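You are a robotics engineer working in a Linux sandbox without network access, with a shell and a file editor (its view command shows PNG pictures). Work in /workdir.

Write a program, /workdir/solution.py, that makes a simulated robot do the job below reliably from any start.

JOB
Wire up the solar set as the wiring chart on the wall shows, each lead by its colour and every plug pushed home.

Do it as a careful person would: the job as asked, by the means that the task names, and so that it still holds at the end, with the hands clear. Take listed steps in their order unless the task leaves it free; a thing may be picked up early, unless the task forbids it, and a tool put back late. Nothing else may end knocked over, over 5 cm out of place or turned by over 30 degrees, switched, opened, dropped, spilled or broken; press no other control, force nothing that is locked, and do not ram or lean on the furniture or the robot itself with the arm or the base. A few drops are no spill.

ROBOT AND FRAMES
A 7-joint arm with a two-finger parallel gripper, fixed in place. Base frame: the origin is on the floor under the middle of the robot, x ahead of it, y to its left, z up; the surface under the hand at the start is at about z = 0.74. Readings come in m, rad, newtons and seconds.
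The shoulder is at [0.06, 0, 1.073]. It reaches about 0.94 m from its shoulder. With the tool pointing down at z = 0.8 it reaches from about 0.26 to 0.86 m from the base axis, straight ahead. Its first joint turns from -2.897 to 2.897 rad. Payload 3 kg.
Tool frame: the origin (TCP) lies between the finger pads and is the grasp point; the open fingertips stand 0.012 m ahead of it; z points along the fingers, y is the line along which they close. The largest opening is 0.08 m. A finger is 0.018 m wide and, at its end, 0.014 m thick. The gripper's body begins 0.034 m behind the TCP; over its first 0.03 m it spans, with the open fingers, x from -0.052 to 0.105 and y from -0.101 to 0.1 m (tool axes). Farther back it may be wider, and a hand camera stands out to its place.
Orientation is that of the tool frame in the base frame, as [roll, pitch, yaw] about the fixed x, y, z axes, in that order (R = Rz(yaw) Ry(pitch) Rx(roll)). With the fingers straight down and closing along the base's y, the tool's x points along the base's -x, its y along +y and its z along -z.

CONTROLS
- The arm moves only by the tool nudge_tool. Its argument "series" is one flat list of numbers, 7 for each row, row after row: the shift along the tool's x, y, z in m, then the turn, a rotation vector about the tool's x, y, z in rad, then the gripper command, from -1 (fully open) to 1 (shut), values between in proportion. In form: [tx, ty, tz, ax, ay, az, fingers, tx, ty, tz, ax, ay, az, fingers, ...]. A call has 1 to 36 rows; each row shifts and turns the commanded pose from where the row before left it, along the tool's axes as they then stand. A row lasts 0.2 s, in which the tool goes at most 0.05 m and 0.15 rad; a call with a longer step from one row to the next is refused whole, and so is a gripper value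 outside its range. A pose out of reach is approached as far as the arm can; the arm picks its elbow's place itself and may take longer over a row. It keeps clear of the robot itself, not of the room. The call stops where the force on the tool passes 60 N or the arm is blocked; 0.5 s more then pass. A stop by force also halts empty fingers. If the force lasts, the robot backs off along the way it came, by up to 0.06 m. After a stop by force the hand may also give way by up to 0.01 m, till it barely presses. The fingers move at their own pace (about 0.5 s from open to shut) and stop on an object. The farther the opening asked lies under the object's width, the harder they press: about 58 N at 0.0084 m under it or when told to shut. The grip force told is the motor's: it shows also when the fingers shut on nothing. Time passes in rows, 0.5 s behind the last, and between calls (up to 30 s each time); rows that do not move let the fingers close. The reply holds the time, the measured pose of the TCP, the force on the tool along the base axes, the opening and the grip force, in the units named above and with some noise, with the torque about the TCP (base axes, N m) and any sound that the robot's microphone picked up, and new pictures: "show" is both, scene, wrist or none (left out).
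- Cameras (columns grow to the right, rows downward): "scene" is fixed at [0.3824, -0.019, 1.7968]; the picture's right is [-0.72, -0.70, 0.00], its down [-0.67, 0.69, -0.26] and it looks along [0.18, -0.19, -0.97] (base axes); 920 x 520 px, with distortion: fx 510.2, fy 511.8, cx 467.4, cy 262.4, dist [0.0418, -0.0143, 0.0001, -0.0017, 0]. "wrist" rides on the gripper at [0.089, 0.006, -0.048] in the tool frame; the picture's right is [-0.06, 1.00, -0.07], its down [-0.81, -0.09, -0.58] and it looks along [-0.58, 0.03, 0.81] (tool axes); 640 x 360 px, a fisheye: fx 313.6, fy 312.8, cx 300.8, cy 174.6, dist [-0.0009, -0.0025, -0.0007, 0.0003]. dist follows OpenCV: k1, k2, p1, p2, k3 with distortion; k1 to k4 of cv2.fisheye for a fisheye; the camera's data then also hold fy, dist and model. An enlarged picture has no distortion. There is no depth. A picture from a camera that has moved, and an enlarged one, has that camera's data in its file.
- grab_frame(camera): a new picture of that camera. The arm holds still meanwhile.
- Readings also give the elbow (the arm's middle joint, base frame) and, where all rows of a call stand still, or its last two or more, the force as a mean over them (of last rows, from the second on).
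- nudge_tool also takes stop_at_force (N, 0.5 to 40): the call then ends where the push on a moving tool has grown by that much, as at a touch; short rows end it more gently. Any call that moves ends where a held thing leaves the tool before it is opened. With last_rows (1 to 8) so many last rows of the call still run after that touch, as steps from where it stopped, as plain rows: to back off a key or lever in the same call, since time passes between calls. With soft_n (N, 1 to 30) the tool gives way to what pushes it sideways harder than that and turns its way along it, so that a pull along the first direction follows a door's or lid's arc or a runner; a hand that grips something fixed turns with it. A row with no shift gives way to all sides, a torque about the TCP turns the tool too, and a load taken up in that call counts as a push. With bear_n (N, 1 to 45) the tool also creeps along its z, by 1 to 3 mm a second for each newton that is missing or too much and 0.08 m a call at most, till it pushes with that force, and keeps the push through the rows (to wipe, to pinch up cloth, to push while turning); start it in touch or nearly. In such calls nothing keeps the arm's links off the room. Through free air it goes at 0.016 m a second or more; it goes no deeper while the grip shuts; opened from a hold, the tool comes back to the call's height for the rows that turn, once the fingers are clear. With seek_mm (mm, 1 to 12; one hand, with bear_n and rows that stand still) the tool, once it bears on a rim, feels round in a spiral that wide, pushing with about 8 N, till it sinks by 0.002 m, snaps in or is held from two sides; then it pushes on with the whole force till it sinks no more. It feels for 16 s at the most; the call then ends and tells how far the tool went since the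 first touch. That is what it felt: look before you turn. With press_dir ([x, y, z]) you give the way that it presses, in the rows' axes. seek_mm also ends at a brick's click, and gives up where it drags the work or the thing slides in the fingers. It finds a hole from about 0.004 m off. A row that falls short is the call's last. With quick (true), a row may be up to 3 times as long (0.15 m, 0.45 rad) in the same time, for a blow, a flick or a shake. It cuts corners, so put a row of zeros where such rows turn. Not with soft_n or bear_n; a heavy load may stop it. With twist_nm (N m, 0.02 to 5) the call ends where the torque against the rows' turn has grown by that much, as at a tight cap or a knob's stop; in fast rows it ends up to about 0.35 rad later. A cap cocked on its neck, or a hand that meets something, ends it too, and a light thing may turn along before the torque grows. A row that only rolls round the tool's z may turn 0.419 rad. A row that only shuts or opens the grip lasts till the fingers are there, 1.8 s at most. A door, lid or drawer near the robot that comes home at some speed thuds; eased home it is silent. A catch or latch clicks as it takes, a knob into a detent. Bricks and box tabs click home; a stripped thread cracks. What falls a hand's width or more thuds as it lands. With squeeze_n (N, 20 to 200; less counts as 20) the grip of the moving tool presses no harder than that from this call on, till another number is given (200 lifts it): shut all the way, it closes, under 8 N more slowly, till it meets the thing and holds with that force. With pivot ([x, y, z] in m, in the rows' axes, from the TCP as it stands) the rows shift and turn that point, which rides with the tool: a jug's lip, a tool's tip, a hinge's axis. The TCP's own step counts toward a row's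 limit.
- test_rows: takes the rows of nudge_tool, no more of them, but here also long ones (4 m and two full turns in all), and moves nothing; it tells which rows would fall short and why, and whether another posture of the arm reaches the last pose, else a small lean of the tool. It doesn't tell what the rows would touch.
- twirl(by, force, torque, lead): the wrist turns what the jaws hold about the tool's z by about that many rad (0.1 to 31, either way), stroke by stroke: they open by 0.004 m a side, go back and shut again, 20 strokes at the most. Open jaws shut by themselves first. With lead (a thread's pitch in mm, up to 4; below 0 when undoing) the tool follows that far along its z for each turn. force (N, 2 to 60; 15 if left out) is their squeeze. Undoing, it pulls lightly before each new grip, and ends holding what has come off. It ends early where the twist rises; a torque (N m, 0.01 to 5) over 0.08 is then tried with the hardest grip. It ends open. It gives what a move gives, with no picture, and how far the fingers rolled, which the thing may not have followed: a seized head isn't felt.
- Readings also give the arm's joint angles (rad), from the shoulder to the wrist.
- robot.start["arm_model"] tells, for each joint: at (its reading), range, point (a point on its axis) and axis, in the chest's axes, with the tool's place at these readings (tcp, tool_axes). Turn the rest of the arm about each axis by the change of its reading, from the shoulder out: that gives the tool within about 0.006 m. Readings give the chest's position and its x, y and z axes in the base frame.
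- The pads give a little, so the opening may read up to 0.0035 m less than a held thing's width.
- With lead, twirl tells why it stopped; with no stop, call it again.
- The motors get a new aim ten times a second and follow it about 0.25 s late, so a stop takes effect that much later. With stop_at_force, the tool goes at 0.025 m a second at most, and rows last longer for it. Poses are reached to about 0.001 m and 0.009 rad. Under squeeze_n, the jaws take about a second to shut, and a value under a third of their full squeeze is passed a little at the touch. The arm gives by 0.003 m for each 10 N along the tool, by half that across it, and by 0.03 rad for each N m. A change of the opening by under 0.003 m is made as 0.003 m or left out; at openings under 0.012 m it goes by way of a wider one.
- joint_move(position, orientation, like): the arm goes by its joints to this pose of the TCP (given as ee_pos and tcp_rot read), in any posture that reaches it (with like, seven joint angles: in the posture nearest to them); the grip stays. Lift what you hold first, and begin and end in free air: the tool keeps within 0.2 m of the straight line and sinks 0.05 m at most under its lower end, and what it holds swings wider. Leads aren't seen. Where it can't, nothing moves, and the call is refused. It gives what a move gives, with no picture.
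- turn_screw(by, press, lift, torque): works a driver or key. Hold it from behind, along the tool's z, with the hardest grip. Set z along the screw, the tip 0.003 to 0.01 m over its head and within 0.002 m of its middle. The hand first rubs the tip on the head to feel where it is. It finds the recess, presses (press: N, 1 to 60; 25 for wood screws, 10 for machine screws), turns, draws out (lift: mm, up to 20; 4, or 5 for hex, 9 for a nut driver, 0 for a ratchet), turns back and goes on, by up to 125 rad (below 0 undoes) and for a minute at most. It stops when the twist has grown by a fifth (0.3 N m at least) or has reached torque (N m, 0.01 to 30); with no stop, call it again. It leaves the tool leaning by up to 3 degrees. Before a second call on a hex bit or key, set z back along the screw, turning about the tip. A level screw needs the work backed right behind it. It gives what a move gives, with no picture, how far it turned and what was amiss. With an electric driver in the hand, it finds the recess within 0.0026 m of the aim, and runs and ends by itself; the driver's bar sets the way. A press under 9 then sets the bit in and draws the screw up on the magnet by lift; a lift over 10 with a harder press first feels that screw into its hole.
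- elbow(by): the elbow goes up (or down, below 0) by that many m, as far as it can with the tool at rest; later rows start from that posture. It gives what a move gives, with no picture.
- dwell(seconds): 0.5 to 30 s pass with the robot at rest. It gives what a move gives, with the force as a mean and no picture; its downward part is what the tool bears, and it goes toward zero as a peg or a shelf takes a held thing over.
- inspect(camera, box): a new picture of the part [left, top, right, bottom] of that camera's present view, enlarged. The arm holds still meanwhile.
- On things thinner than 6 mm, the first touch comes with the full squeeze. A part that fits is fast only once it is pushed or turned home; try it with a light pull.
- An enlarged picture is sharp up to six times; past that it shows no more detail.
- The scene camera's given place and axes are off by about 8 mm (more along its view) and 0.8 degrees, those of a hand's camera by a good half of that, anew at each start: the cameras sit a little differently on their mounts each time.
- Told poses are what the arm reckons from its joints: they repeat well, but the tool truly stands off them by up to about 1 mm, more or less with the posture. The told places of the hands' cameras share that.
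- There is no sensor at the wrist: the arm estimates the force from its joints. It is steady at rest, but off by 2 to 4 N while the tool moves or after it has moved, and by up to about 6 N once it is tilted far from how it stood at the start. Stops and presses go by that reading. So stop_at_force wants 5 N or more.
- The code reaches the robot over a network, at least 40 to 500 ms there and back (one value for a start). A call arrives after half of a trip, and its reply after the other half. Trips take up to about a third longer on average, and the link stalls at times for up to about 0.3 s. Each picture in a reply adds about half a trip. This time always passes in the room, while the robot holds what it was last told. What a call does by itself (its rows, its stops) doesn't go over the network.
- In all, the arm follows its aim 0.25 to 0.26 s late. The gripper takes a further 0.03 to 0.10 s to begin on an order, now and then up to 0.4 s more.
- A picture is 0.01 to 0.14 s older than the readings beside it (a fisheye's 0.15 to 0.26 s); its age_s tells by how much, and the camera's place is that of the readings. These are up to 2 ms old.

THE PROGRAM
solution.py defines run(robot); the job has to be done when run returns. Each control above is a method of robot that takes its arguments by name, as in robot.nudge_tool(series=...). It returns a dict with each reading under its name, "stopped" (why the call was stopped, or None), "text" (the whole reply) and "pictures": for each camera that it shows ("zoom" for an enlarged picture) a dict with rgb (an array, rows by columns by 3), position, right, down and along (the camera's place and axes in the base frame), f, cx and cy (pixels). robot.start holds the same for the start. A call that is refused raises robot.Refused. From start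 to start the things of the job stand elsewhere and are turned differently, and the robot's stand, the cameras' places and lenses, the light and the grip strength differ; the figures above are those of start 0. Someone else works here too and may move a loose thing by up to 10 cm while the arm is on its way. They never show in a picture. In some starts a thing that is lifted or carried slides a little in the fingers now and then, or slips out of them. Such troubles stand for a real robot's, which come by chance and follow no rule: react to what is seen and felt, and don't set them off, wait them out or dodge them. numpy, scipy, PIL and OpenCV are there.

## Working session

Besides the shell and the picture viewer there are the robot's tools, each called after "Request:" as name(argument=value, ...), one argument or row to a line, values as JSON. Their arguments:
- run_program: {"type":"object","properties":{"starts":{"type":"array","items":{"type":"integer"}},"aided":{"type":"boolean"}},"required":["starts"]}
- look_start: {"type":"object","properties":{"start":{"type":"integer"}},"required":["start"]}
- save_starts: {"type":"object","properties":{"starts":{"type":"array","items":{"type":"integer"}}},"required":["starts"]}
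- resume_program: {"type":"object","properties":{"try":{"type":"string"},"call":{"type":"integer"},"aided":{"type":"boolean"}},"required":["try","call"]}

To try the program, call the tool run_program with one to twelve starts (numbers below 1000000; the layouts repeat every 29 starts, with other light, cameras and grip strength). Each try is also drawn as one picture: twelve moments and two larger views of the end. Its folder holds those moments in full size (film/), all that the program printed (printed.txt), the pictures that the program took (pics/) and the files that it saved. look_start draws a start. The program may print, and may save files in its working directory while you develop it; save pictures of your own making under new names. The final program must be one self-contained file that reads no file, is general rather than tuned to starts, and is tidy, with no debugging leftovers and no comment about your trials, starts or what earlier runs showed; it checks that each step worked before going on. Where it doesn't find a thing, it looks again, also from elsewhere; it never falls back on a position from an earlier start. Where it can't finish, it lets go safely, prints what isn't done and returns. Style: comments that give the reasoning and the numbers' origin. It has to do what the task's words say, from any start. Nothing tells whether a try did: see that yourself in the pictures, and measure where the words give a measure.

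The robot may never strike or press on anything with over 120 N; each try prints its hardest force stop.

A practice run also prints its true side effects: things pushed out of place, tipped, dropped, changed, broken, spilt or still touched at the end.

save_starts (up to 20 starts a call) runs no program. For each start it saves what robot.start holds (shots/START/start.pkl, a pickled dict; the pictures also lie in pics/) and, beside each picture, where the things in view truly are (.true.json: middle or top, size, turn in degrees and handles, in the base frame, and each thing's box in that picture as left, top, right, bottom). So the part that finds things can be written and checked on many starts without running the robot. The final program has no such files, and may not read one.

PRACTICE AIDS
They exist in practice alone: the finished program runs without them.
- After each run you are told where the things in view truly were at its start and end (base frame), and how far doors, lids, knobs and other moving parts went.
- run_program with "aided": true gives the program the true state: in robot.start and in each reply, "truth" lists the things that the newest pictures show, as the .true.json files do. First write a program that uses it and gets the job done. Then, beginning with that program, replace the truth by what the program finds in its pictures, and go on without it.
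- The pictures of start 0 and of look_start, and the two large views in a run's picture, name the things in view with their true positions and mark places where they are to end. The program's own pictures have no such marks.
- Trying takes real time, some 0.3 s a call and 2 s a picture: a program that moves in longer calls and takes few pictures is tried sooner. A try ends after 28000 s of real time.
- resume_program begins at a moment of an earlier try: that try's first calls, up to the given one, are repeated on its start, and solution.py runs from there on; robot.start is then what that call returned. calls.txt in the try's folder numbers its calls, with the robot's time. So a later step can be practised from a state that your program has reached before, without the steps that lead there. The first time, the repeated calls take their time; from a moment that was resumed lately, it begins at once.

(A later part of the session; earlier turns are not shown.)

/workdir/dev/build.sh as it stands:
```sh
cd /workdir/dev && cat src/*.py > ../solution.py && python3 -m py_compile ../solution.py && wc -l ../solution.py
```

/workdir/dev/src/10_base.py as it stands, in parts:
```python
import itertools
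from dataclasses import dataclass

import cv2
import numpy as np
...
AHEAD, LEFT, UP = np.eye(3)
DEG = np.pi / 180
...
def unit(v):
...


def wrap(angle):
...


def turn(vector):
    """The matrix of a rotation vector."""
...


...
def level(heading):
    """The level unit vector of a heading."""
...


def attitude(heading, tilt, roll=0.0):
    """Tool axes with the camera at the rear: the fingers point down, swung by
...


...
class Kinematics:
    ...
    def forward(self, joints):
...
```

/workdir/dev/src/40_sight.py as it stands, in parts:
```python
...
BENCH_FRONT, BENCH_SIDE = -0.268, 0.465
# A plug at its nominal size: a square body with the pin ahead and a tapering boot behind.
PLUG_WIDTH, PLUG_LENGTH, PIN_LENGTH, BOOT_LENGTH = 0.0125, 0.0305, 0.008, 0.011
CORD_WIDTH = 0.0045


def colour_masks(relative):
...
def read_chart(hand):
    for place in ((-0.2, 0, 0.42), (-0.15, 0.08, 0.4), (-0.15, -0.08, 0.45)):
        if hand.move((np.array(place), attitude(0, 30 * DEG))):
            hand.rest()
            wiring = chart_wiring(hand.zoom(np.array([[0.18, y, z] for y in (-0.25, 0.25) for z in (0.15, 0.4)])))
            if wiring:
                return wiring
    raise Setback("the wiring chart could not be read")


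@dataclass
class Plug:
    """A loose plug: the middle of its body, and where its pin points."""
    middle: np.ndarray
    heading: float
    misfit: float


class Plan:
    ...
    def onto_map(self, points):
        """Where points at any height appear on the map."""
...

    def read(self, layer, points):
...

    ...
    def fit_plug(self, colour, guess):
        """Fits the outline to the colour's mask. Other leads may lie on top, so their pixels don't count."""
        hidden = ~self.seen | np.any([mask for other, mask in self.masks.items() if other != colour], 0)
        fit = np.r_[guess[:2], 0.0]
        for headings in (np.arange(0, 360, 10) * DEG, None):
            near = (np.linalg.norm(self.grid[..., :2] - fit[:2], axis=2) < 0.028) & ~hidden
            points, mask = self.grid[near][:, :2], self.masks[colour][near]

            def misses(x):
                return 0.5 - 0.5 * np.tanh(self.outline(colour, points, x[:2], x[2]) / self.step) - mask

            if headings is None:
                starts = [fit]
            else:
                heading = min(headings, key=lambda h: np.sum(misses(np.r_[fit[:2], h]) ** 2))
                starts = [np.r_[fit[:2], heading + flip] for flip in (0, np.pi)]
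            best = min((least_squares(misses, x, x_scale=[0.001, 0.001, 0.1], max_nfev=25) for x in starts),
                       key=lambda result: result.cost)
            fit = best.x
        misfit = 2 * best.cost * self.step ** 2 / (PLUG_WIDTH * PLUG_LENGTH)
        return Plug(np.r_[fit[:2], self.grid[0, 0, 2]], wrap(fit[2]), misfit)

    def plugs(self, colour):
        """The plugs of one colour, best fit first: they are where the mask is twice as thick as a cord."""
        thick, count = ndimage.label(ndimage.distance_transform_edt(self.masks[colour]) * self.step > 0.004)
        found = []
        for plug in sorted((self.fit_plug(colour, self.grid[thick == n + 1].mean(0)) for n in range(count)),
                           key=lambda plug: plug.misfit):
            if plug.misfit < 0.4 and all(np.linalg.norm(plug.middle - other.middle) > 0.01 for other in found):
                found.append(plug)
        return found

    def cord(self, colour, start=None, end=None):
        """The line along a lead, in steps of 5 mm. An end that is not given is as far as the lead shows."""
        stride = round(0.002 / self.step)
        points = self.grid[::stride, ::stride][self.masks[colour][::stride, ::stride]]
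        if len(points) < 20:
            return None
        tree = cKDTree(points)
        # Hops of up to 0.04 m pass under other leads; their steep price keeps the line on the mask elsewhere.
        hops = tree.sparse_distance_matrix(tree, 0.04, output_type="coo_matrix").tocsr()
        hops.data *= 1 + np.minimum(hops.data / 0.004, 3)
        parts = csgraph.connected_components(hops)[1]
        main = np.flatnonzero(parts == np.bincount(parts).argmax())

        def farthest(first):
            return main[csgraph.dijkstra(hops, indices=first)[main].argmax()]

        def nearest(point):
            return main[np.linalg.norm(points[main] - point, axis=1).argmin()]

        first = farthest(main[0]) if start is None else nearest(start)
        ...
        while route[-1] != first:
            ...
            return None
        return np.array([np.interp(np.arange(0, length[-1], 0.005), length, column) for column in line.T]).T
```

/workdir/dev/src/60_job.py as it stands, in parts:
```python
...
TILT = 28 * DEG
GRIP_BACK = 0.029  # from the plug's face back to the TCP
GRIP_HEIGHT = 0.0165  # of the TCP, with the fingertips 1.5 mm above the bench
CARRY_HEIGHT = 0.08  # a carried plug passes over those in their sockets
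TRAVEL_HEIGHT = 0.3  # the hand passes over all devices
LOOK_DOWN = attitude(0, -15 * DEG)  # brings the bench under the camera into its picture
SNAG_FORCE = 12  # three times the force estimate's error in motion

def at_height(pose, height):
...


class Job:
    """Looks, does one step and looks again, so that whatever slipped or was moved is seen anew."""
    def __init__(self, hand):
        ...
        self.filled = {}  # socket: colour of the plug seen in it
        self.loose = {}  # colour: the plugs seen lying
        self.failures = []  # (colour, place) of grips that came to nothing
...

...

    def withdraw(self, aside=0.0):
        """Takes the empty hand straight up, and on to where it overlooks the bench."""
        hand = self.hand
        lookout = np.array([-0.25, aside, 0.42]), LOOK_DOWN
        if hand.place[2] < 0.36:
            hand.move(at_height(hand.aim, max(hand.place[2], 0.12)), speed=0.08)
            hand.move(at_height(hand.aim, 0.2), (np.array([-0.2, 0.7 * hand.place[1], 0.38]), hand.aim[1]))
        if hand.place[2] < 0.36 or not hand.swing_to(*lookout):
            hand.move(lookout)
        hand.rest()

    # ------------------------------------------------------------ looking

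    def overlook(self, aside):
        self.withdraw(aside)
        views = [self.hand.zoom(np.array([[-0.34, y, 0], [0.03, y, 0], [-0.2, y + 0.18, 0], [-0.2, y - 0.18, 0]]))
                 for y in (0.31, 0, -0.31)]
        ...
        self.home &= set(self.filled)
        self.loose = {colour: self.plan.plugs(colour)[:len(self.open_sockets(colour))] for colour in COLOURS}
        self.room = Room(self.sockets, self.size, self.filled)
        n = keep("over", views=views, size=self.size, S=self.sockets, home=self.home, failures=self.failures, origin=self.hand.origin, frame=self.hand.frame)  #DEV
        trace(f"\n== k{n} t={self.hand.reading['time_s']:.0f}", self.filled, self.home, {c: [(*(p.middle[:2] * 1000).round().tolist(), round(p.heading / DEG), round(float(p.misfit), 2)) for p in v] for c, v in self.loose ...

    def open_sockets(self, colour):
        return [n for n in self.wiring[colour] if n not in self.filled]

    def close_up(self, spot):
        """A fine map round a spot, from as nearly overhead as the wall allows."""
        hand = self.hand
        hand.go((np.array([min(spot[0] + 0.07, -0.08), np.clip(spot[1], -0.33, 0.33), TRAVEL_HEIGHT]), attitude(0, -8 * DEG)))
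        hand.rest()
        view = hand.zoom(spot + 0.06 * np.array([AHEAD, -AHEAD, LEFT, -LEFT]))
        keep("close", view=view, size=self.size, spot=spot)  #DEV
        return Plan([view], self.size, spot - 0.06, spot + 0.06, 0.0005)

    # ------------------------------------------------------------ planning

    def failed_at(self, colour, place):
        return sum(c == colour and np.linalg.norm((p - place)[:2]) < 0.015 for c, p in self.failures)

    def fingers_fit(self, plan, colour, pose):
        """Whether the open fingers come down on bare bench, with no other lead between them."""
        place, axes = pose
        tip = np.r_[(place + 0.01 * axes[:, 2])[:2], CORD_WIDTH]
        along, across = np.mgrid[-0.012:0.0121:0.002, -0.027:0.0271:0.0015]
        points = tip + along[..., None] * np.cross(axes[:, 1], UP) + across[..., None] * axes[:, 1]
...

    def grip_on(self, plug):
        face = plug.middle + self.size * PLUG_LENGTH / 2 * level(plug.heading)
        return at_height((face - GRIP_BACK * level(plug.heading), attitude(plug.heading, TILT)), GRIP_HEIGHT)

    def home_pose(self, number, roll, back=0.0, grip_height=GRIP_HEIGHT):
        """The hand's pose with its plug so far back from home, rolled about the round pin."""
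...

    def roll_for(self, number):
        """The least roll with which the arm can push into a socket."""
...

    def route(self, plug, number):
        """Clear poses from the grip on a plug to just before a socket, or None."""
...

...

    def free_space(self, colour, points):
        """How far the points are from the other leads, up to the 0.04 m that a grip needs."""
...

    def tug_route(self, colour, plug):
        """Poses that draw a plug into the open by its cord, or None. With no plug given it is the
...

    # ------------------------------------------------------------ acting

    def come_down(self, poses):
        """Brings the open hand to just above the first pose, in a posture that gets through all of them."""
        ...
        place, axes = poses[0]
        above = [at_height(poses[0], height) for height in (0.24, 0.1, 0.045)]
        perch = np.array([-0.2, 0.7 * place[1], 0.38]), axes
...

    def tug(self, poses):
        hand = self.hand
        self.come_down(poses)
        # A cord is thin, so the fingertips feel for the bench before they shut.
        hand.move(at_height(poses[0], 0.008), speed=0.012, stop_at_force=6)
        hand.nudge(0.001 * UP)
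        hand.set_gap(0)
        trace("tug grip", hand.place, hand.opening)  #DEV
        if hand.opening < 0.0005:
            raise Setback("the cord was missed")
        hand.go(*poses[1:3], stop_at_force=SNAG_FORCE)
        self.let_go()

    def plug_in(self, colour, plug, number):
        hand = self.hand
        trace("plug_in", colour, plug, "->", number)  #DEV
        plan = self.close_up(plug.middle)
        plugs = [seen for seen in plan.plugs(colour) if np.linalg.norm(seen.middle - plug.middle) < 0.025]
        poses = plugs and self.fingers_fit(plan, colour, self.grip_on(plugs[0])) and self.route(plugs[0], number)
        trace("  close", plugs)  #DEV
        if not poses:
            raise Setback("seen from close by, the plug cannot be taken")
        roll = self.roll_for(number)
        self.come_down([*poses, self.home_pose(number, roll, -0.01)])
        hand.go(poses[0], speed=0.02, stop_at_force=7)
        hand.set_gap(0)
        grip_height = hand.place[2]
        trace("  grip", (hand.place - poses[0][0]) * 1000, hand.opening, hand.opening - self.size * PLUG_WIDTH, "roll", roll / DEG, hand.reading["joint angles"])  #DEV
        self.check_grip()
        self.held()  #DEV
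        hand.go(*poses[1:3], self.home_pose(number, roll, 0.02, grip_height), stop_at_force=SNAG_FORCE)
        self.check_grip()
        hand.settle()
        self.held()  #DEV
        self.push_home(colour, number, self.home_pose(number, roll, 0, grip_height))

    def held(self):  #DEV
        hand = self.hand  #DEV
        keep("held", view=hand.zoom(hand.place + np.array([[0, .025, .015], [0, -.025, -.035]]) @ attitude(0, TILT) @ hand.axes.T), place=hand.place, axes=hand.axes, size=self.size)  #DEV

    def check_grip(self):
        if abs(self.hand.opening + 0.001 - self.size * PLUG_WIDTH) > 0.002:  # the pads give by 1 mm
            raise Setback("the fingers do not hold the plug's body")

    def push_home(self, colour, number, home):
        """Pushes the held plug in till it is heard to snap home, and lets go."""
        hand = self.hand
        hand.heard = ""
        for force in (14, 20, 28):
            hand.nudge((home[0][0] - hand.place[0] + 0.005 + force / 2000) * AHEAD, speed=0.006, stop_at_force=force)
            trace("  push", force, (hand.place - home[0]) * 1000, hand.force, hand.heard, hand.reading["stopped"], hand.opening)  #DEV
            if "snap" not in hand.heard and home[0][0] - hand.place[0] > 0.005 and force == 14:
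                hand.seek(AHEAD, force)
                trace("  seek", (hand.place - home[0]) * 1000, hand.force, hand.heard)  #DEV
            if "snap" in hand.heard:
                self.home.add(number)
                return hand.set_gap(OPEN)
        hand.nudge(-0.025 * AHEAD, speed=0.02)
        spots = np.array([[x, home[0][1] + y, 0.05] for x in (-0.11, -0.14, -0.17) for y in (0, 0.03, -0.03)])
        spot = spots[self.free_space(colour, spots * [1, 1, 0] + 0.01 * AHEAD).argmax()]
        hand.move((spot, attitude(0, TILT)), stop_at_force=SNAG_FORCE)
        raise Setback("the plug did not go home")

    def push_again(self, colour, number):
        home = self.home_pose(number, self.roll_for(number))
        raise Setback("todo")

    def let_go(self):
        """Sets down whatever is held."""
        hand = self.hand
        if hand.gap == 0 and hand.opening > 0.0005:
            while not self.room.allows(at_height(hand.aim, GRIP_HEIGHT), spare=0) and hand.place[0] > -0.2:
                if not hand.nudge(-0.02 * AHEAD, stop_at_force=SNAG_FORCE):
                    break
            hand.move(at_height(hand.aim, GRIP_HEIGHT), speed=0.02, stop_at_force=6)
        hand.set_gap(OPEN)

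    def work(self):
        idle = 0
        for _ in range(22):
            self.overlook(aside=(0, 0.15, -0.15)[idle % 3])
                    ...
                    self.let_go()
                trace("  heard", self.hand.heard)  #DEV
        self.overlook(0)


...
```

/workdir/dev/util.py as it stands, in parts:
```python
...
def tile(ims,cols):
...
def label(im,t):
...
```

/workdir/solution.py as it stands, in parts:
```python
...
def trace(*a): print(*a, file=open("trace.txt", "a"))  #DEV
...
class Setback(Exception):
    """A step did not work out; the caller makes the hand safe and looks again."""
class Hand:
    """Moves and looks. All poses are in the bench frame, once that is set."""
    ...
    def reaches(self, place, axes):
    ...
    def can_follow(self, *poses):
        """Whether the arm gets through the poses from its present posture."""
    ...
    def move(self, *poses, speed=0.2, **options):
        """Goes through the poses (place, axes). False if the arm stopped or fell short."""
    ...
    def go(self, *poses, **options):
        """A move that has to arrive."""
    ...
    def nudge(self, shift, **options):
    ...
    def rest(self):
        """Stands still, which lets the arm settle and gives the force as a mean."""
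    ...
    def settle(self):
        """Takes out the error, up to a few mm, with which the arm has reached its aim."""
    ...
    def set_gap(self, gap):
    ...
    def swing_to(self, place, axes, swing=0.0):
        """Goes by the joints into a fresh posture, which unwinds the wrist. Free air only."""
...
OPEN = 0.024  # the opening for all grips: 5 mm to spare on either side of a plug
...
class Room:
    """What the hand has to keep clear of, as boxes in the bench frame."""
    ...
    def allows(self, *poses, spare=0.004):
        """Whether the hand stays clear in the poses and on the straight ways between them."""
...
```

View /workdir/tmp/m.jpg

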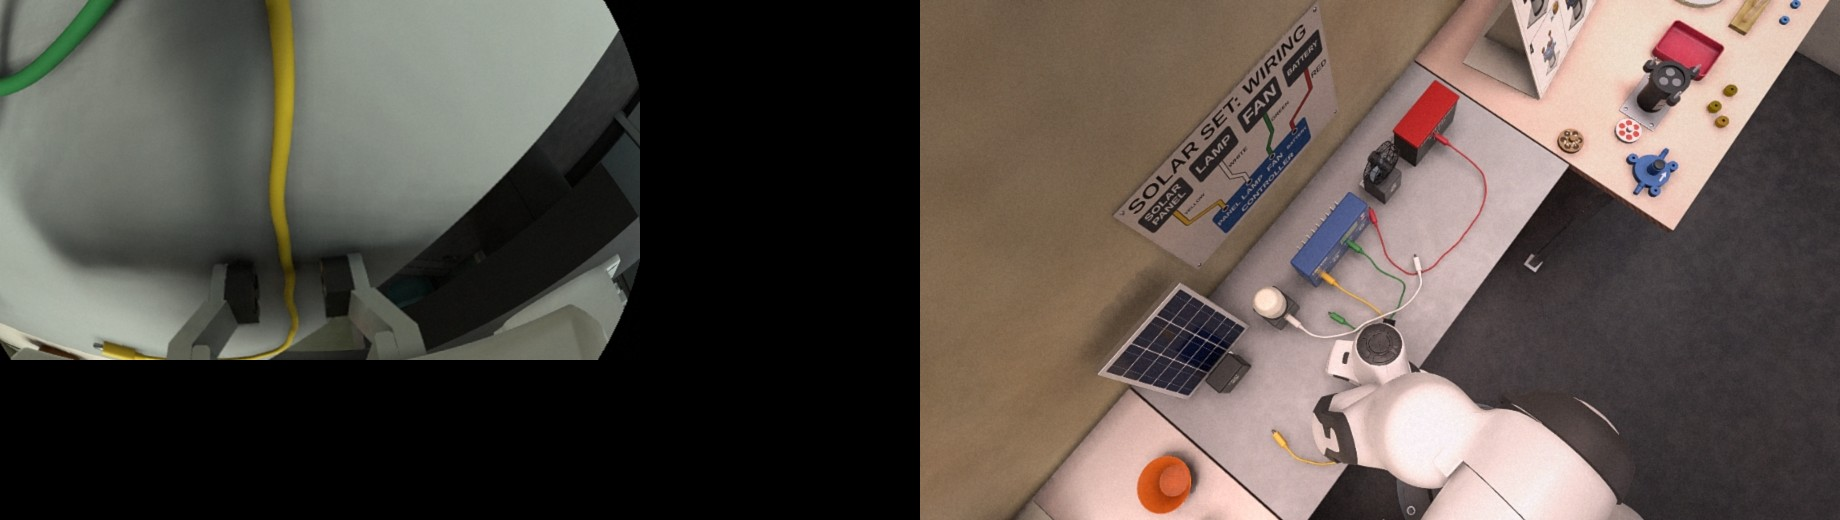

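```bash
cd /workdir/dev; cat > rep.py <<'E'
class F:
    def __init__(s,f): s.f='/workdir/dev/src/'+f; s.s=open(s.f).read()
    def __enter__(s): return s
    def __exit__(s,t,*a):
        if t is None: open(s.f,'w').write(s.s)
    def rep(s,a,b):
        assert s.s.count(a)==1,(s.s.count(a),a)
        s.s=s.s.replace(a,b)
    def cut(s,a,b,new):
        assert s.s.count(a)==1,(s.s.count(a),a)
        i=s.s.index(a); j=s.s.index(b,i) if b else len(s.s); s.s=s.s[:i]+new+s.s[j:]
E
python3 - <<'E'
from rep import F
with F('40_sight.py') as f:
    f.rep("0.0125, 0.0305, 0.008, 0.011","0.013, 0.03, 0.008, 0.011")
    f.rep('''@dataclass
class Plug:
    """A loose plug: the middle of its body, and where its pin points."""
    middle: np.ndarray
    heading: float
    misfit: float
''','''@dataclass(eq=False)
class End:
    """A loose end of a lead: the middle of its plug's body and where the pin points. If the plug
    is not to be seen, the place is where the lead goes out of sight, and there is no heading."""
    place: np.ndarray
    heading: float = None
    misfit: float = None
''')
    f.rep("return Plug(np.r_","return End(np.r_")
    f.cut("    def plugs(self, colour):","    def cord(",'''    def plugs(self, colour):
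        """The plugs of one colour, best fit first: they are where the mask is twice as thick as a cord."""
        thick, count = ndimage.label(ndimage.distance_transform_edt(self.masks[colour]) * self.step > 0.004)
        found = []
        for plug in sorted((self.fit_plug(colour, self.grid[thick == n + 1].mean(0)) for n in range(count)),
                           key=lambda plug: plug.misfit):
            if plug.misfit < 0.4 and all(np.linalg.norm(plug.place - other.place) > 0.01 for other in found):
                found.append(plug)
        return found

    def sticks_out(self, colour, socket):
        """How far short of home a socket's plug is, by the rear of its body."""
        length = self.size * PLUG_LENGTH
        plug = self.fit_plug(colour, self.onto_map(socket - length / 2 * AHEAD))
        return self.onto_map(socket - length * AHEAD)[0] - (plug.place[0] - length / 2)

''')
with F('60_job.py') as f:
    f.cut("    def withdraw(","    # ------------------------------------------------------------ looking",'''    def withdraw(self, aside=0.0):
        """Takes the empty hand straight up, and on to where it overlooks the bench."""
        hand = self.hand
        if hand.place[2] < 0.12:
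            hand.move(at_height(hand.aim, 0.12), speed=0.08)
        if hand.place[2] < TRAVEL_HEIGHT:
            # Close to the shoulder the wrist runs out of bend, unless the hand leans anew as it rises.
            risen = at_height(hand.aim, max(hand.place[2], 0.19))
            tops = [(np.r_[hand.place[:2], 0.34], hand.axes @ turn(lean * DEG * LEFT)) for lean in (0, -20, 20)]
            hand.move(risen, next((top for top in tops if hand.can_follow(risen, top)), tops[0]))
        lookout = np.array([-0.25, aside, 0.42]), LOOK_DOWN
        if not hand.swing_to(*lookout):
            hand.move(lookout, speed=0.1)
        hand.rest()

''')
    f.cut("        self.loose = {colour: self.plan.plugs","        self.room = Room(","        self.ends = {colour: self.loose_ends(colour) for colour in COLOURS}\n")
    f.rep("self.loose = {}  # colour: the plugs seen lying","self.ends = {}  # colour: its loose ends, from left to right")
    f.cut('        trace(f"\\n== k','    def open_sockets','''        trace(f"\\n== k{n} t={self.hand.reading['time_s']:.0f}", "".join((self.filled[i][0].upper() if i in self.home else self.filled[i][0]) if i in self.filled else "." for i in range(8)), "out", [round(float(self.plan.sticks_out(c, self.sockets[i])) * 1000, 1) for i, c in self.filled.items()], " ".join(c[0] + "(%d,%d" % tuple(p.place[:2] * 1000) + (")" if p.heading is None else ",%d,%.2f)" % (p.heading / DEG, p.misfit)) for c, v in self.ends.items() for p in v))  #DEV

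    def anchors(self, colour):
        """The middles of a lead's plugs that are in sockets."""
        return [self.sockets[n] - PLUG_LENGTH / 2 * AHEAD for n, seen in self.filled.items() if seen == colour]

    def loose_ends(self, colour):
        fixed = [self.plan.onto_map(anchor) for anchor in self.anchors(colour)]
        count = len(self.open_sockets(colour))
        if count == 0:
            return []
        ends = [plug for plug in self.plan.plugs(colour)
                if all(np.linalg.norm(plug.place - place) > 0.015 for place in fixed)][:count]
        if len(ends) < count:
            line = self.plan.cord(colour, next(iter(fixed + [end.place for end in ends]), None))
            if line is not None:
                ends += [End(line[-1]), End(line[0])][:count - len(ends)]
        return sorted(ends, key=lambda end: -end.place[1])

''')
    f.cut("        hand.go((np.array([min(spot[0] + 0.07","        hand.rest()",'''        shoulder = (hand.kinematics.points[0] - hand.origin) @ hand.frame
        reach = np.array([min(spot[0] + 0.07, -0.08), np.clip(spot[1], -0.33, 0.33)]) - shoulder[:2]
        reach *= min(1, 0.69 / np.linalg.norm(reach))  # farther out the elbow is nearly straight
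        hand.go((np.r_[shoulder[:2] + reach, TRAVEL_HEIGHT], attitude(0, -8 * DEG)))
''')
    f.cut("    def grip_on(","    def home_pose(",'''    def grip_on(self, plug):
        place = plug.place + (self.size * PLUG_LENGTH / 2 - GRIP_BACK) * level(plug.heading)
        return at_height((place, attitude(plug.heading, TILT)), GRIP_HEIGHT)

''')
    f.cut("    def home_pose(","    def roll_for(",'''    def home_pose(self, number, roll, back=0.0, above=0.01):
        """The hand's pose with its plug so far back from home. The TCP is so far above the
        plug's axis, and may be rolled about it, as the pin is round."""
        return self.sockets[number] + above * turn(roll * AHEAD) @ UP - (GRIP_BACK + back) * AHEAD, attitude(0, TILT, roll)

''')
    f.cut("    def route(","    def free_space(",'''    def route(self, plan, colour, plug, number, spare):
        """Clear poses from the grip on a plug to just before a socket, or None."""
        grip = self.grip_on(plug)
        if not (self.fingers_fit(plan, colour, grip, spare) and self.room.allows(grip, spare=spare)
                and self.hand.reaches(*grip)):
            return None
        roll = self.roll_for(number)
        # On a long way the lead is dragged along, which is done well away from the other plugs.
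        far = abs(plug.place[1] - self.sockets[number, 1]) > 0.2
        for back in (0.13, 0.17) if far else (0.05, 0.1, 0.15):
            poses = [grip, at_height(grip, CARRY_HEIGHT), at_height(self.home_pose(number, roll, back), CARRY_HEIGHT),
                     self.home_pose(number, roll, 0.02)]
            if self.room.allows(*poses, spare=spare):
                return poses
        return None

    def pairings(self, colour):
        """Which ends may go to which sockets now. Left goes to left, and neither end is taken
        past the other, since that would twist the lead into a loop."""
        pairs = list(zip(self.ends[colour], self.open_sockets(colour)))
        if len(pairs) < 2:
            return pairs
        (left, left_socket), (right, right_socket) = pairs
        room = self.sockets[left_socket, 1] - right.place[1], left.place[1] - self.sockets[right_socket, 1]
        return [pair for pair, apart in zip(pairs, room) if apart > 0.07]

    def cost(self, colour, end, number):
        """Leads that lie by their sockets come first, and those that cross over are laid on top.
        A lead that is begun is finished; a socket waits while another plug lies before it."""
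        y = self.sockets[number, 1]
        covered = sum(other is not end and abs(other.place[1] - y) < 0.04 and other.place[0] > -0.12
                      for lead in COLOURS for other, _ in self.pairings(lead))
        return (abs(end.place[1] - y) + 0.15 * covered + 0.15 * len(self.ends[colour]) - 0.1 * abs(y)
                + 0.06 * sum(c == colour for c, _ in self.failures))

''')
    f.rep("    def fingers_fit(self, plan, colour, pose):","    def fingers_fit(self, plan, colour, pose, spare):")
    f.rep("np.mgrid[-0.012:0.0121:0.002, -0.027:0.0271:0.0015]","np.mgrid[-1:1:13j, -1:1:37j] * np.reshape([0.007 + spare, 0.023 + spare], (2, 1, 1))")
    f.cut("    def tug_route(","    # ------------------------------------------------------------ acting",'''    def tug_goals(self, colour, end, number, line, index):
        """Where the cord's point of that index had best be drawn: places, each with the way
        that the cord will point from there."""
        goals = np.array([[x, y, line[0, 2]] for x in np.arange(-0.245, -0.09, 0.02) for y in np.arange(-0.36, 0.37, 0.02)])
        spot, length = line[index], CORD_STEP * index
        if end.heading is not None and length < 0.06:  # so short an end is stiff, and turns with the hand
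            pointing = np.tile(AHEAD, (len(goals), 1))
            drawn = np.linalg.norm(goals + length * pointing - line[0], axis=1)
        else:  # a longer one trails behind
            pointing = unit(line[0] - goals)
            drawn = np.linalg.norm(line[0] - goals, axis=1) - length
        plugs = goals + length * pointing
        # The plug should really move, and come to lie free, mid-bench and before its socket.
        merit = (2 * np.minimum(drawn, 0.15 if end.heading is None else 0.04) + 3 * self.free_space(colour, plugs)
                 - 2 * np.maximum(abs(plugs[:, :2] - [-0.15, 0]) - [0.06, 0.33], 0).sum(1) + 0.03 * pointing[:, 0]
                 - 0.5 * np.linalg.norm(goals - spot, axis=1) - 0.5 * abs(goals[:, 1] - self.sockets[number, 1]))
        allowed = drawn > 0.02
        for anchor in self.anchors(colour):
            allowed &= np.linalg.norm(goals - anchor, axis=1) < CORD_STEP * (len(line) - index) - 0.05
        side = 1 if number == self.wiring[colour][0] else -1
        merit -= 2 * np.maximum(0.08 - side * (goals[:, 1] - line[-1, 1]), 0)  # no loop round the other end
        return [(goals[n], np.arctan2(*pointing[n, 1::-1])) for n in np.argsort(-merit) if allowed[n]][:8]

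    def tug_route(self, colour, end, number):
        """Poses that draw an end into the open, or None. Its cord is taken as near as there is room."""
        others = [*map(self.plan.onto_map, self.anchors(colour)), *(e.place for e in self.ends[colour] if e is not end)]
        line = self.plan.cord(colour, end.place, next(iter(others), None))
        for index in range(1, 0 if line is None else len(line) - 3, 2):
            spot = line[index]
            if spot[0] < BENCH_FRONT + 0.004 or self.failed_at(colour, spot):
                continue
            outward = np.arctan2(*(line[max(index - 2, 0)] - line[index + 2])[1::-1])
            for skew, tilt in itertools.product(np.array([0, 180, 25, -25, 205, 155]) * DEG, (10 * DEG, TILT)):
                heading = wrap(outward + skew)
                grip = at_height((spot - 0.004 * level(heading), attitude(heading, tilt)), GRIP_HEIGHT)
                if not (abs(heading) < 125 * DEG and self.fingers_fit(self.plan, colour, grip, 0.004)
                        and self.room.allows(grip, spare=0.007) and self.hand.reaches(*grip)):
                    continue
                for place, pointing in self.tug_goals(colour, end, number, line, index):
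                    swing = np.clip(wrap(pointing - outward), -100 * DEG, 100 * DEG)
                    goal = place, attitude(np.clip(heading + swing, -110 * DEG, 110 * DEG), tilt)
                    poses = [grip, at_height(grip, 0.04), at_height(goal, 0.04), at_height(goal, GRIP_HEIGHT)]
                    if self.room.allows(*poses) and self.hand.reaches(*poses[-1]):
                        trace("tug", colour, "end", line[0, :2].round(3), "index", index, "spot", spot[:2].round(3), "goal", place[:2], (np.array([outward, skew, tilt, swing]) / DEG).round())  #DEV
                        return poses
        return None

    def next_step(self):
        """The best thing to do now: the lead's colour, where it is taken, and the action. Or None."""
        for number, colour in self.filled.items():
            if number not in self.home and self.failed_at(colour, self.sockets[number]) < 3:
                return colour, self.sockets[number], partial(self.press, number)
        options = [(self.cost(colour, end, number) + (0 if direct else 0.1), direct, colour, end, number)
                   for colour in COLOURS for end, number in self.pairings(colour) for direct in (True, False)]
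        for _, direct, colour, end, number in sorted(options, key=lambda option: option[0]):
            if not direct:
                if poses := self.tug_route(colour, end, number):
                    return colour, poses[0][0], partial(self.tug, poses)
            elif (end.heading is not None and not self.failed_at(colour, end.place)
                  and self.route(self.plan, colour, end, number, spare=0.005)):
                return colour, end.place, partial(self.plug_in, colour, end, number)
        return None

''')
    f.cut("    def tug(self, poses):","    def held(self)",'''    def tug(self, poses):
        hand = self.hand
        self.come_down(poses)
        # A cord is thin, so the fingertips feel for the bench before they shut.
        if hand.move(at_height(poses[0], 0.019), speed=0.02, stop_at_force=7):
            hand.move(at_height(poses[0], 0.009), speed=0.004, stop_at_force=6)
        hand.nudge(0.0008 * UP)
        hand.set_gap(0)
        trace("  tug grip", hand.place, hand.opening)  #DEV
        if hand.opening < 0.0005:
            raise Setback("the cord was missed")
        hand.go(*poses[1:3], stop_at_force=SNAG_FORCE)
        self.let_go()

    def plug_in(self, colour, end, number):
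        hand = self.hand
        trace("plug_in", colour, end.place[:2], round(end.heading / DEG), "->", number)  #DEV
        plan = self.close_up(end.place)
        plugs = [plug for plug in plan.plugs(colour) if np.linalg.norm(plug.place - end.place) < 0.025]
        poses = plugs and self.route(plan, colour, plugs[0], number, spare=0.002)
        trace("  close", [((p.place - end.place)[:2].round(4) * 1000, round((p.heading - end.heading) / DEG), round(float(p.misfit), 2)) for p in plugs])  #DEV
        if not poses:
            raise Setback("seen from close by, the plug cannot be taken")
        roll = self.roll_for(number)
        self.come_down([*poses, self.home_pose(number, roll, -0.015)])
        hand.go(poses[0], speed=0.015, stop_at_force=7)
        hand.set_gap(0)
        above = hand.place[2] - (hand.opening + PAD_GIVE) / 2  # a square body is as tall as it is wide
        trace("  grip", ((hand.place - poses[0][0]) * 1000).round(1), "open", round((hand.opening - self.size * PLUG_WIDTH) * 1000, 1), "roll", round(roll / DEG), hand.reading["joint angles"])  #DEV
        self.check_grip()
        self.held()  #DEV
        hand.go(*poses[1:3], self.home_pose(number, roll, 0.02, above), stop_at_force=SNAG_FORCE)
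        self.check_grip()
        hand.settle()
        self.held()  #DEV
        self.insert(colour, number, *self.home_pose(number, roll, 0, above))

''')
    f.cut("    def check_grip(","    def let_go(",'''    def check_grip(self):
        # A body that its cord has rolled onto an edge is up to a fifth wider.
        if not 0.88 < (self.hand.opening + PAD_GIVE) / (self.size * PLUG_WIDTH) < 1.25:
            raise Setback("the fingers do not hold the plug's body")

    def push(self, home, force):
        """Pushes towards home with a force. Gives how far short the hand is once it has eased off."""
        hand = self.hand
        # The arm gives by 1 mm for each 2.7 N, and a plug may sit 2 mm deeper in the fingers than was seen.
        hand.nudge((home[0] - hand.aim[0][0] + 0.002 + force / 2700) * AHEAD, speed=0.006, stop_at_force=force)
        trace("    push", force, ((hand.place - home) * 1000).round(1), hand.force.round(), hand.heard, bool(hand.reading["stopped"]))  #DEV
        return home[0] - hand.place[0]

    def insert(self, colour, number, home, axes):
        """Pushes the held plug in till it is heard to snap home, and lets go."""
        hand = self.hand
        hand.heard = ""
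        # The socket's mouth takes the pin from 2 mm off, so these aims cover 4 mm all round.
        for offset in (0 * UP, -0.002 * UP, 0.002 * UP, 0.002 * LEFT, -0.002 * LEFT):
            hand.go((home + offset - (PIN_LENGTH + 0.005) * AHEAD, axes), speed=0.01)
            hand.settle()
            short = np.inf
            for force in (9, 18, 29, 40):
                before, short = short, self.push(home, force)
                if "snap" in hand.heard:
                    self.home.add(number)
                    return self.release()
                if short < -0.002 or before - short < 0.0006:  # the fingers slide, or the pin is stuck
                    break
            if short < PIN_LENGTH / 2:  # far enough in to stay, and be pressed home from behind
                return self.release()
            hand.nudge(-0.012 * AHEAD, speed=0.01)
        hand.nudge(-0.015 * AHEAD, speed=0.02)
        spots = np.array([[x, home[1] + y, 0.05] for x in (-0.11, -0.14, -0.17) for y in (0, 0.03, -0.03)])
        spot = spots[self.free_space(colour, spots * [1, 1, 0] + 0.01 * AHEAD).argmax()]
        hand.move((spot, attitude(0, TILT)), stop_at_force=SNAG_FORCE)
        raise Setback("the plug did not go in")

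    def release(self):
        """Takes the push off before the fingers open, so that the hand does not spring forward."""
        hand = self.hand
        hand.nudge(min(hand.place[0] - hand.aim[0][0], 0) * AHEAD, speed=0.02)
        hand.set_gap(OPEN)

    def press(self, number):
        """Presses a plug home by its body's rear, with the fingertips astride the boot, where they cannot slide."""
        hand = self.hand
        trace("press", number)  #DEV
        # The fingertips' front edge is 0.0136 m ahead of the TCP and 0.0064 m below it.
        home, axes = self.home_pose(number, self.roll_for(number), self.size * PLUG_LENGTH + 0.0136 - GRIP_BACK, 0.006)
        start = home - (PIN_LENGTH + 0.003) * AHEAD, axes
        self.come_down([start, (home + 0.015 * AHEAD, axes)])
        hand.go(start, speed=0.015, stop_at_force=7)
        hand.settle()
        hand.set_gap(0.007)
        hand.heard = ""
        trace("  opening", hand.opening)  #DEV
        for force in (18, 29, 40):
            short = self.push(home, force)
            if "snap" in hand.heard:
                break
        trace("  opening", hand.opening)  #DEV
        self.release()
        if "snap" not in hand.heard and abs(short) > 0.0015:
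            raise Setback("the plug did not go home")
        self.home.add(number)

''')
    f.rep("for height in (0.24, 0.1, 0.045)]","for height in (0.24, place[2] + 0.085, place[2] + 0.03)]")
    f.rep("SNAG_FORCE = 12 ","PAD_GIVE = 0.0013  # by this the opening reads less than a held plug's width\nSNAG_FORCE = 12 ")
with F('40_sight.py') as f:
    f.rep("CORD_WIDTH = 0.0045\n","CORD_WIDTH = 0.0045\nCORD_STEP = 0.005  # between the points of a traced cord\n")
    f.rep("np.arange(0, length[-1], 0.005)","np.arange(0, length[-1], CORD_STEP)")
    f.rep(", in steps of 5 mm. An",". An")
with F('10_base.py') as f:
    f.rep("from dataclasses import dataclass\n","from dataclasses import dataclass\nfrom functools import partial\n")
E
sed -i "s/^    print(\[(c\[0\],n,j.fingers_fit.*/    print([(c[0],n,p.heading is not None and bool(j.route(j.plan,c,p,n,.005))) for c in m.COLOURS for p,n in j.pairings(c)])/" t6.py; python3 t6.py
cat > ex8.py <<'E'

_ins=Job.insert
def insert(self,colour,number,home,axes):
    hand=self.hand; hand.heard=''
    hand.go((home - (PIN_LENGTH + 0.005) * AHEAD, axes), speed=0.01); hand.settle()
    self.push(home,14); self.release()
Job.insert=insert
def run(robot):
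    job=Job(Hand(robot))
    for i in range(4):
        job.overlook(0)
        try: job.next_step()[2]()
        except Setback as e: trace('SETBACK',e); job.let_go()
    job.overlook(0); job.press(list(job.filled)[0]); job.overlook(0)
E
cat src/*.py ex8.py > ../solution.py
```

```text
1992

== k0 t=0 ........ out [] y(-124,390,-39,0.15) y(-93,30,-59,0.12) g(-123,309,42,0.14) g(-83,157,62,0.14) r(-52,43,-52,0.13) r(-113,-343,-36,0.15) w(-24,-130,-20,0.09) w(-95,-274,-13,0.14)
('red', array([-0.1131, -0.3438,  0.007 ])) 0.014903068542480469 [0, 0, 0, 0, 0, 0, 0, 0]
[('y', 0, False), ('y', 2, True), ('g', 6, False), ('r', 5, False), ('r', 7, True), ('w', 1, False)]

== k0 t=0 ........ out [] y(-148,348,20,0.16) y(-48,33,3,0.07) g(-136,298,32,0.15) g(-71,197,71,0.14) r(-230,-22,77,0.08) r(-70,-422,34,0.14) w(-62,-83,-16,0.10) w(-68,-257,-13,0.17)
('yellow', array([-0.1484,  0.3484,  0.0063])) 0.01585102081298828 [0, 0, 0, 0, 0, 0, 0, 0]
[('y', 0, True), ('y', 2, True), ('g', 6, False), ('r', 5, True), ('r', 7, False), ('w', 1, True)]

== k0 t=0 ........ out [] y(-167,408,41,0.12) y(-77,47,-8,0.08) g(-24,356,2,0.14) g(-20,172,2,0.11) r(-25,-74,-13,0.07) r(-66,-432,-42,0.11) w(-123,-180,-32,0.08) w(-68,-316,-13,0.10)
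('red', array([-0.0256, -0.0749,  0.0062])) 0.013170003890991211 [0, 0, 0, 0, 0, 0, 0, 0]
[('y', 0, True), ('y', 2, True), ('g', 6, True), ('r', 5, True), ('r', 7, False), ('w', 1, True)]

== k0 t=0 ........ out [] y(-37,200,4,0.11) y(8,107) g(-61,271,-9,0.13) g(-143,92,-9,0.10) r(-111,51,30,0.07) r(-190,-330,1,0.12) w(-27,7,-25,0.07) w(-143,-136,-42,0.08)
('red', array([-0.1903, -0.3308,  0.0063])) 0.016210556030273438 [0, 0, 0, 0, 0, 0, 0, 0]
[('y', 0, True), ('y', 2, False), ('g', 6, True), ('r', 5, False), ('r', 7, True), ('w', 1, False)]

== k0 t=0 ........ out [] y(-116,448) y(11,129) g(-183,183,-30,0.15) g(-163,2,-9,0.06) r(-158,-14,4,0.07) r(-99,-382,11,0.17) w(-156,-135,-14,0.18) w(-115,-291,8,0.23)
tug red end [-0.1   -0.383] index 23 spot [-0.213 -0.391] goal [-0.245 -0.32 ] [-17. -25.  28.  -6.]
('red', array([-0.2162, -0.3885,  0.0165])) 0.09613251686096191 [0, 0, 0, 0, 0, 0, 0, 0]
[('y', 0, False), ('y', 2, False), ('g', 6, False), ('r', 5, False), ('r', 7, False), ('w', 1, True)]

== k0 t=0 ........ out [] y(-78,351,-16,0.11) y(-91,25,-2,0.07) g(-131,308,43,0.11) g(-60,102,21,0.06) r(7,-92) r(-33,-372,-19,0.12) w(-11,-128,-34,0.08) w(-127,-282,-23,0.11)
('yellow', array([-0.0785,  0.3514,  0.006 ])) 0.012477397918701172 [0, 0, 0, 0, 0, 0, 0, 0]
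[('y', 0, True), ('y', 2, True), ('g', 6, True), ('r', 5, False), ('r', 7, True), ('w', 1, False)]
```

Request:
run_program(
  starts=[16],
  aided=true,
)

```text
start 16: the program crashed; ended at 272 s after 148 calls; force stops 0; side effects: the hand isn't clear of solar yellow lead b; picture: runs/014_start16/film.png
truly, at the start (base frame, m): yellow lead middle [0.353, 0.398, 0.752]; yellow plug middle [0.222, 0.591, 0.756], turned 0.0 degrees; yellow plug middle [0.555, 0.427, 0.756], turned -48.0 degrees; red lead middle [0.704, 0.194, 0.752]; red plug middle [0.929, 0.127, 0.756], turned -82.0 degrees; red plug middle [0.682, 0.388, 0.756], turned -54.0 degrees; white lead middle [0.704, 0.178, 0.755]; white plug middle [0.7, 0.246, 0.756], turned -72.0 degrees; white plug middle [0.84, 0.2, 0.756], turned -51.0 degrees; green lead middle [0.373, 0.545, 0.753]; green plug middle [0.497, 0.55, 0.756], turned -39.0 degrees; green plug middle [0.353, 0.667, 0.756], turned -39.0 degrees
truly, at the end (base frame, m): yellow lead middle [0.373, 0.429, 0.752]; yellow plug middle [0.223, 0.591, 0.756], turned -1.0 degrees; yellow plug middle [0.583, 0.483, 0.777], turned -38.0 degrees; red lead middle [0.707, 0.196, 0.753]; red plug middle [0.929, 0.127, 0.756], turned -81.0 degrees; red plug middle [0.678, 0.402, 0.779], turned -45.0 degrees; white lead middle [0.704, 0.178, 0.755]; white plug middle [0.701, 0.246, 0.756], turned -72.0 degrees; white plug middle [0.84, 0.2, 0.756], turned -51.0 degrees; green lead middle [0.373, 0.545, 0.753]; green plug middle [0.497, 0.55, 0.756], turned -39.0 degrees; green plug middle [0.353, 0.667, 0.756], turned -39.0 degrees
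Traceback (most recent call last):
  File "solution.py", line 1103, in run
    job.overlook(0); job.press(list(job.filled)[0]); job.overlook(0)
                     ~~~~~~~~~^^^^^^^^^^^^^^^^^^^^^
  File "solution.py", line 1051, in press
    raise Setback("the plug did not go home")
<run_path>.Setback: the plug did not go home
```

```bash
cd /workdir/runs; tail -n +6 $(ls -d 014*)/trace.txt | cut -c1-150
```

```text
== k11 t=63 ........ out [] y(-167,407,41,0.12) y(-78,47,-8,0.08) g(-24,356,2,0.13) g(-21,171,2,0.11) r(-25,-74,-13,0.08) r(-66,-432,-42,0.12) w(-123,
plug_in red [-0.0259 -0.075 ] -14 -> 5
  close [(array([-0.6,  0.4]), 0, 0.04)]
  grip [ 0.3 -0.3  0.2] open -1.5 roll 0 [0.517, 0.881, 0.052, 1.784, 0.082, -0.005, -0.171]
    push 14 [-4.6  0.4 -0.1] [0. 0. 0.]  True

== k15 t=112 .....r.. out [6.3] y(-167,407,41,0.12) y(-78,47,-8,0.08) g(-24,356,2,0.14) g(-21,171,1,0.11) r(-66,-432,-42,0.12) w(-122,-181,-32,0.08) w
press 5
  opening 0.0079
    push 18 [-5.8 -0.1 -4.1] [-3. -1.  1.]  True
    push 29 [-4.9 -0.8 -8.8] [-5.  1.  3.]  True
    push 40 [  0.2  -1.6 -22.9] [-9.  2.  0.]  True
  opening 0.0079

== k16 t=154 .....R.. out [10.0] y(-167,407,41,0.12) y(-77,47,-8,0.08) g(-24,356,2,0.13) g(-20,171,1,0.11) r(-66,-432,-42,0.11) w(-122,-181,-32,0.07) 
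plug_in yellow [-0.078   0.0476] -8 -> 2
  close [(array([-0.7,  0.3]), 0, 0.05)]
  grip [ 0.3 -0.5  0.5] open -1.5 roll 0 [0.698, 0.742, 0.005, 2.101, -0.042, -0.188, 0.024]
    push 14 [-4.4  0.1  0.3] [-3. -2.  1.]  True

== k20 t=202 ..y..R.. out [6.8, 10.2] y(-167,407,40,0.12) g(-24,356,2,0.14) g(-20,171,1,0.11) r(-66,-432,-42,0.12) w(-122,-181,-32,0.08) w(-68,-316,-1
press 2
  opening 0.0077
    push 18 [-5.5 -0.2 -2.8] [-2.  2.  4.]  True
    push 29 [-4.7 -0.6 -6. ] [-6.  1.  4.]  True
    push 40 [ -3.1  -0.6 -18.2] [-7.  1.  2.]  True
  opening 0.0058
SETBACK the plug did not go home

== k21 t=244 ..y..R.. out [9.7, 10.1] y(-167,407,40,0.12) g(-24,356,2,0.13) g(-20,171,1,0.11) r(-66,-432,-41,0.11) w(-122,-181,-32,0.07) w(-67,-316,-1
press 2
  opening 0.0074
    push 18 [ 8.  -0.   1.1] [-3. -0.  0.]  False
    push 29 [12.2 -0.2  1.2] [-3. -1.  2.]  False
    push 40 [16.3 -0.   0.6] [-0.  2.  1.]  False
  opening 0.0074
```

```bash
cd /workdir/dev; python3 - <<'E'
from rep import F
with F('60_job.py') as f:
    f.cut("    def push(self","    def let_go(",'''    def push(self, home, axes):
        """Pushes the held plug ever harder, till it snaps home or gets no farther.
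        Gives how far short of home the hand is, once it has eased off."""
        hand = self.hand
        hand.heard = ""
        short = np.inf
        for force in (9, 20, 31, 40, 50):
            # The arm gives by 1 mm for each 2.7 N, and home may be 2 mm farther than reckoned.
            if force <= 40:
                hand.move((home + (0.002 + force / 2700) * AHEAD, axes), speed=0.006, stop_at_force=force)
            else:  # more than a stop can be set to, so the arm's give meters it
                hand.move((home + (force / 2700 - short) * AHEAD, axes), (home - short * AHEAD, axes), speed=0.01)
            before, short = short, home[0] - hand.place[0]
            trace("    push", force, ((hand.place - home) * 1000).round(1), hand.force.round(), hand.heard, bool(hand.reading["stopped"]))  #DEV
            if "snap" in hand.heard or short < -0.003 or before - short < 0.0005:
                break
        return short

    def insert(self, colour, number, home, axes):
        hand = self.hand
        # The socket's mouth takes the pin from 2 mm off, so these aims cover 4 mm all round.
        for offset in (0 * UP, -0.002 * UP, 0.002 * UP, 0.002 * LEFT, -0.002 * LEFT):
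            hand.go((home + offset - (PIN_LENGTH + 0.005) * AHEAD, axes), speed=0.01)
            hand.settle()
            short = self.push(home + offset, axes)
            if "snap" in hand.heard:
                return self.leave_home(number)
            if short < PIN_LENGTH / 2:  # the pin found the hole, so another aim would not help
                break
            hand.nudge(-0.008 * AHEAD, speed=0.01)
        self.take_back(colour, home)

    def press(self, colour, number):
        """Takes hold of a plug that sticks in its socket but is not known to be home, and pushes it."""
        hand = self.hand
        trace("press", number)  #DEV
        home, axes = self.home_pose(number, self.roll_for(number))
        grip = home - np.clip(self.plan.sticks_out(colour, self.sockets[number]), 0, PIN_LENGTH) * AHEAD, axes
        self.come_down([grip, (home + 0.015 * AHEAD, axes)])
        hand.go(grip, speed=0.015, stop_at_force=7)
        hand.settle()
        hand.set_gap(0)
        short = self.push(home, axes)
        if "snap" in hand.heard or abs(short) < 0.0015:
            return self.leave_home(number)
        self.take_back(colour, home)

    def leave_home(self, number):
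        """Takes the push off before the fingers open, so that the hand does not spring forward."""
        hand = self.hand
        hand.move((hand.place, hand.aim[1]), speed=0.02)
        hand.set_gap(OPEN)
        self.home.add(number)

    def take_back(self, colour, home):
        """Brings a plug that will not go home over a free spot. Set down, it lies level for a new grip."""
        hand = self.hand
        hand.move((home - 0.035 * AHEAD, hand.aim[1]), speed=0.01)
        spots = np.array([[x, home[1] + y, 0.05] for x in (-0.11, -0.14, -0.17) for y in (0, 0.03, -0.03)])
        spot = spots[self.free_space(colour, spots * [1, 1, 0] + 0.01 * AHEAD).argmax()]
        hand.move((spot, attitude(0, TILT)), stop_at_force=SNAG_FORCE)
        raise Setback("the plug did not go home")

''')
    f.rep("partial(self.press, number)","partial(self.press, colour, number)")
    f.rep("range(22)","range(26)")
    f.rep('''                trace("  heard", self.hand.heard)  #DEV''','''                if self.hand.heard not in ("", "snap"): trace("  HEARD", self.hand.heard); self.hand.heard = ""  #DEV''')
    f.rep('''        hand.heard = ""
        short = np.inf''','''        if hand.heard not in ("", "snap"): trace("  HEARD", hand.heard)  #DEV
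        hand.heard = ""
        short = np.inf''')
E
sh build.sh
cat > summ.py <<'E'
import sys,glob,re
for d in sorted(glob.glob(f'/workdir/runs/{sys.argv[1]}*'),key=lambda d:int(d.split('start')[1])):
    try: L=open(d+'/trace.txt').read().split('\n')
    except: print(d,'no trace'); continue
    o=[];last='';k=''
    for l in L:
        if l.startswith('=='): last=l; k=l.split()[1]
        elif l.startswith('plug_in'): o.append(l.split()[1][0]+l.split()[-1])
        elif l.startswith('tug'): o.append('T'+l.split()[1][0])
        elif l.startswith('press'): o.append('P'+l.split()[1])
        elif l.startswith('    push'):
            if l.split()[1]=='9': o[-1]+="'"
            if 'snap' in l: o[-1]+=l.split()[1]
        elif 'SETBACK' in l: o[-1]+='<'+k+' '+l.split('[')[0][10:].strip()[-22:]+'>'
        elif 'HEARD' in l: o[-1]+='{'+l[8:]+'}'
        elif l.startswith('move:') and o: o[-1]+='(OOR)' if 'reach' in l else '(STOP '+k+')'
        elif l.startswith('swing'): o[-1]+='~'
    print(d.split('start')[1],' '.join(last.split()[2:4]),last[last.find('['):last.find(']')+1],'\n     ',' '.join(o))
E
```

```text
1091 ../solution.py
```

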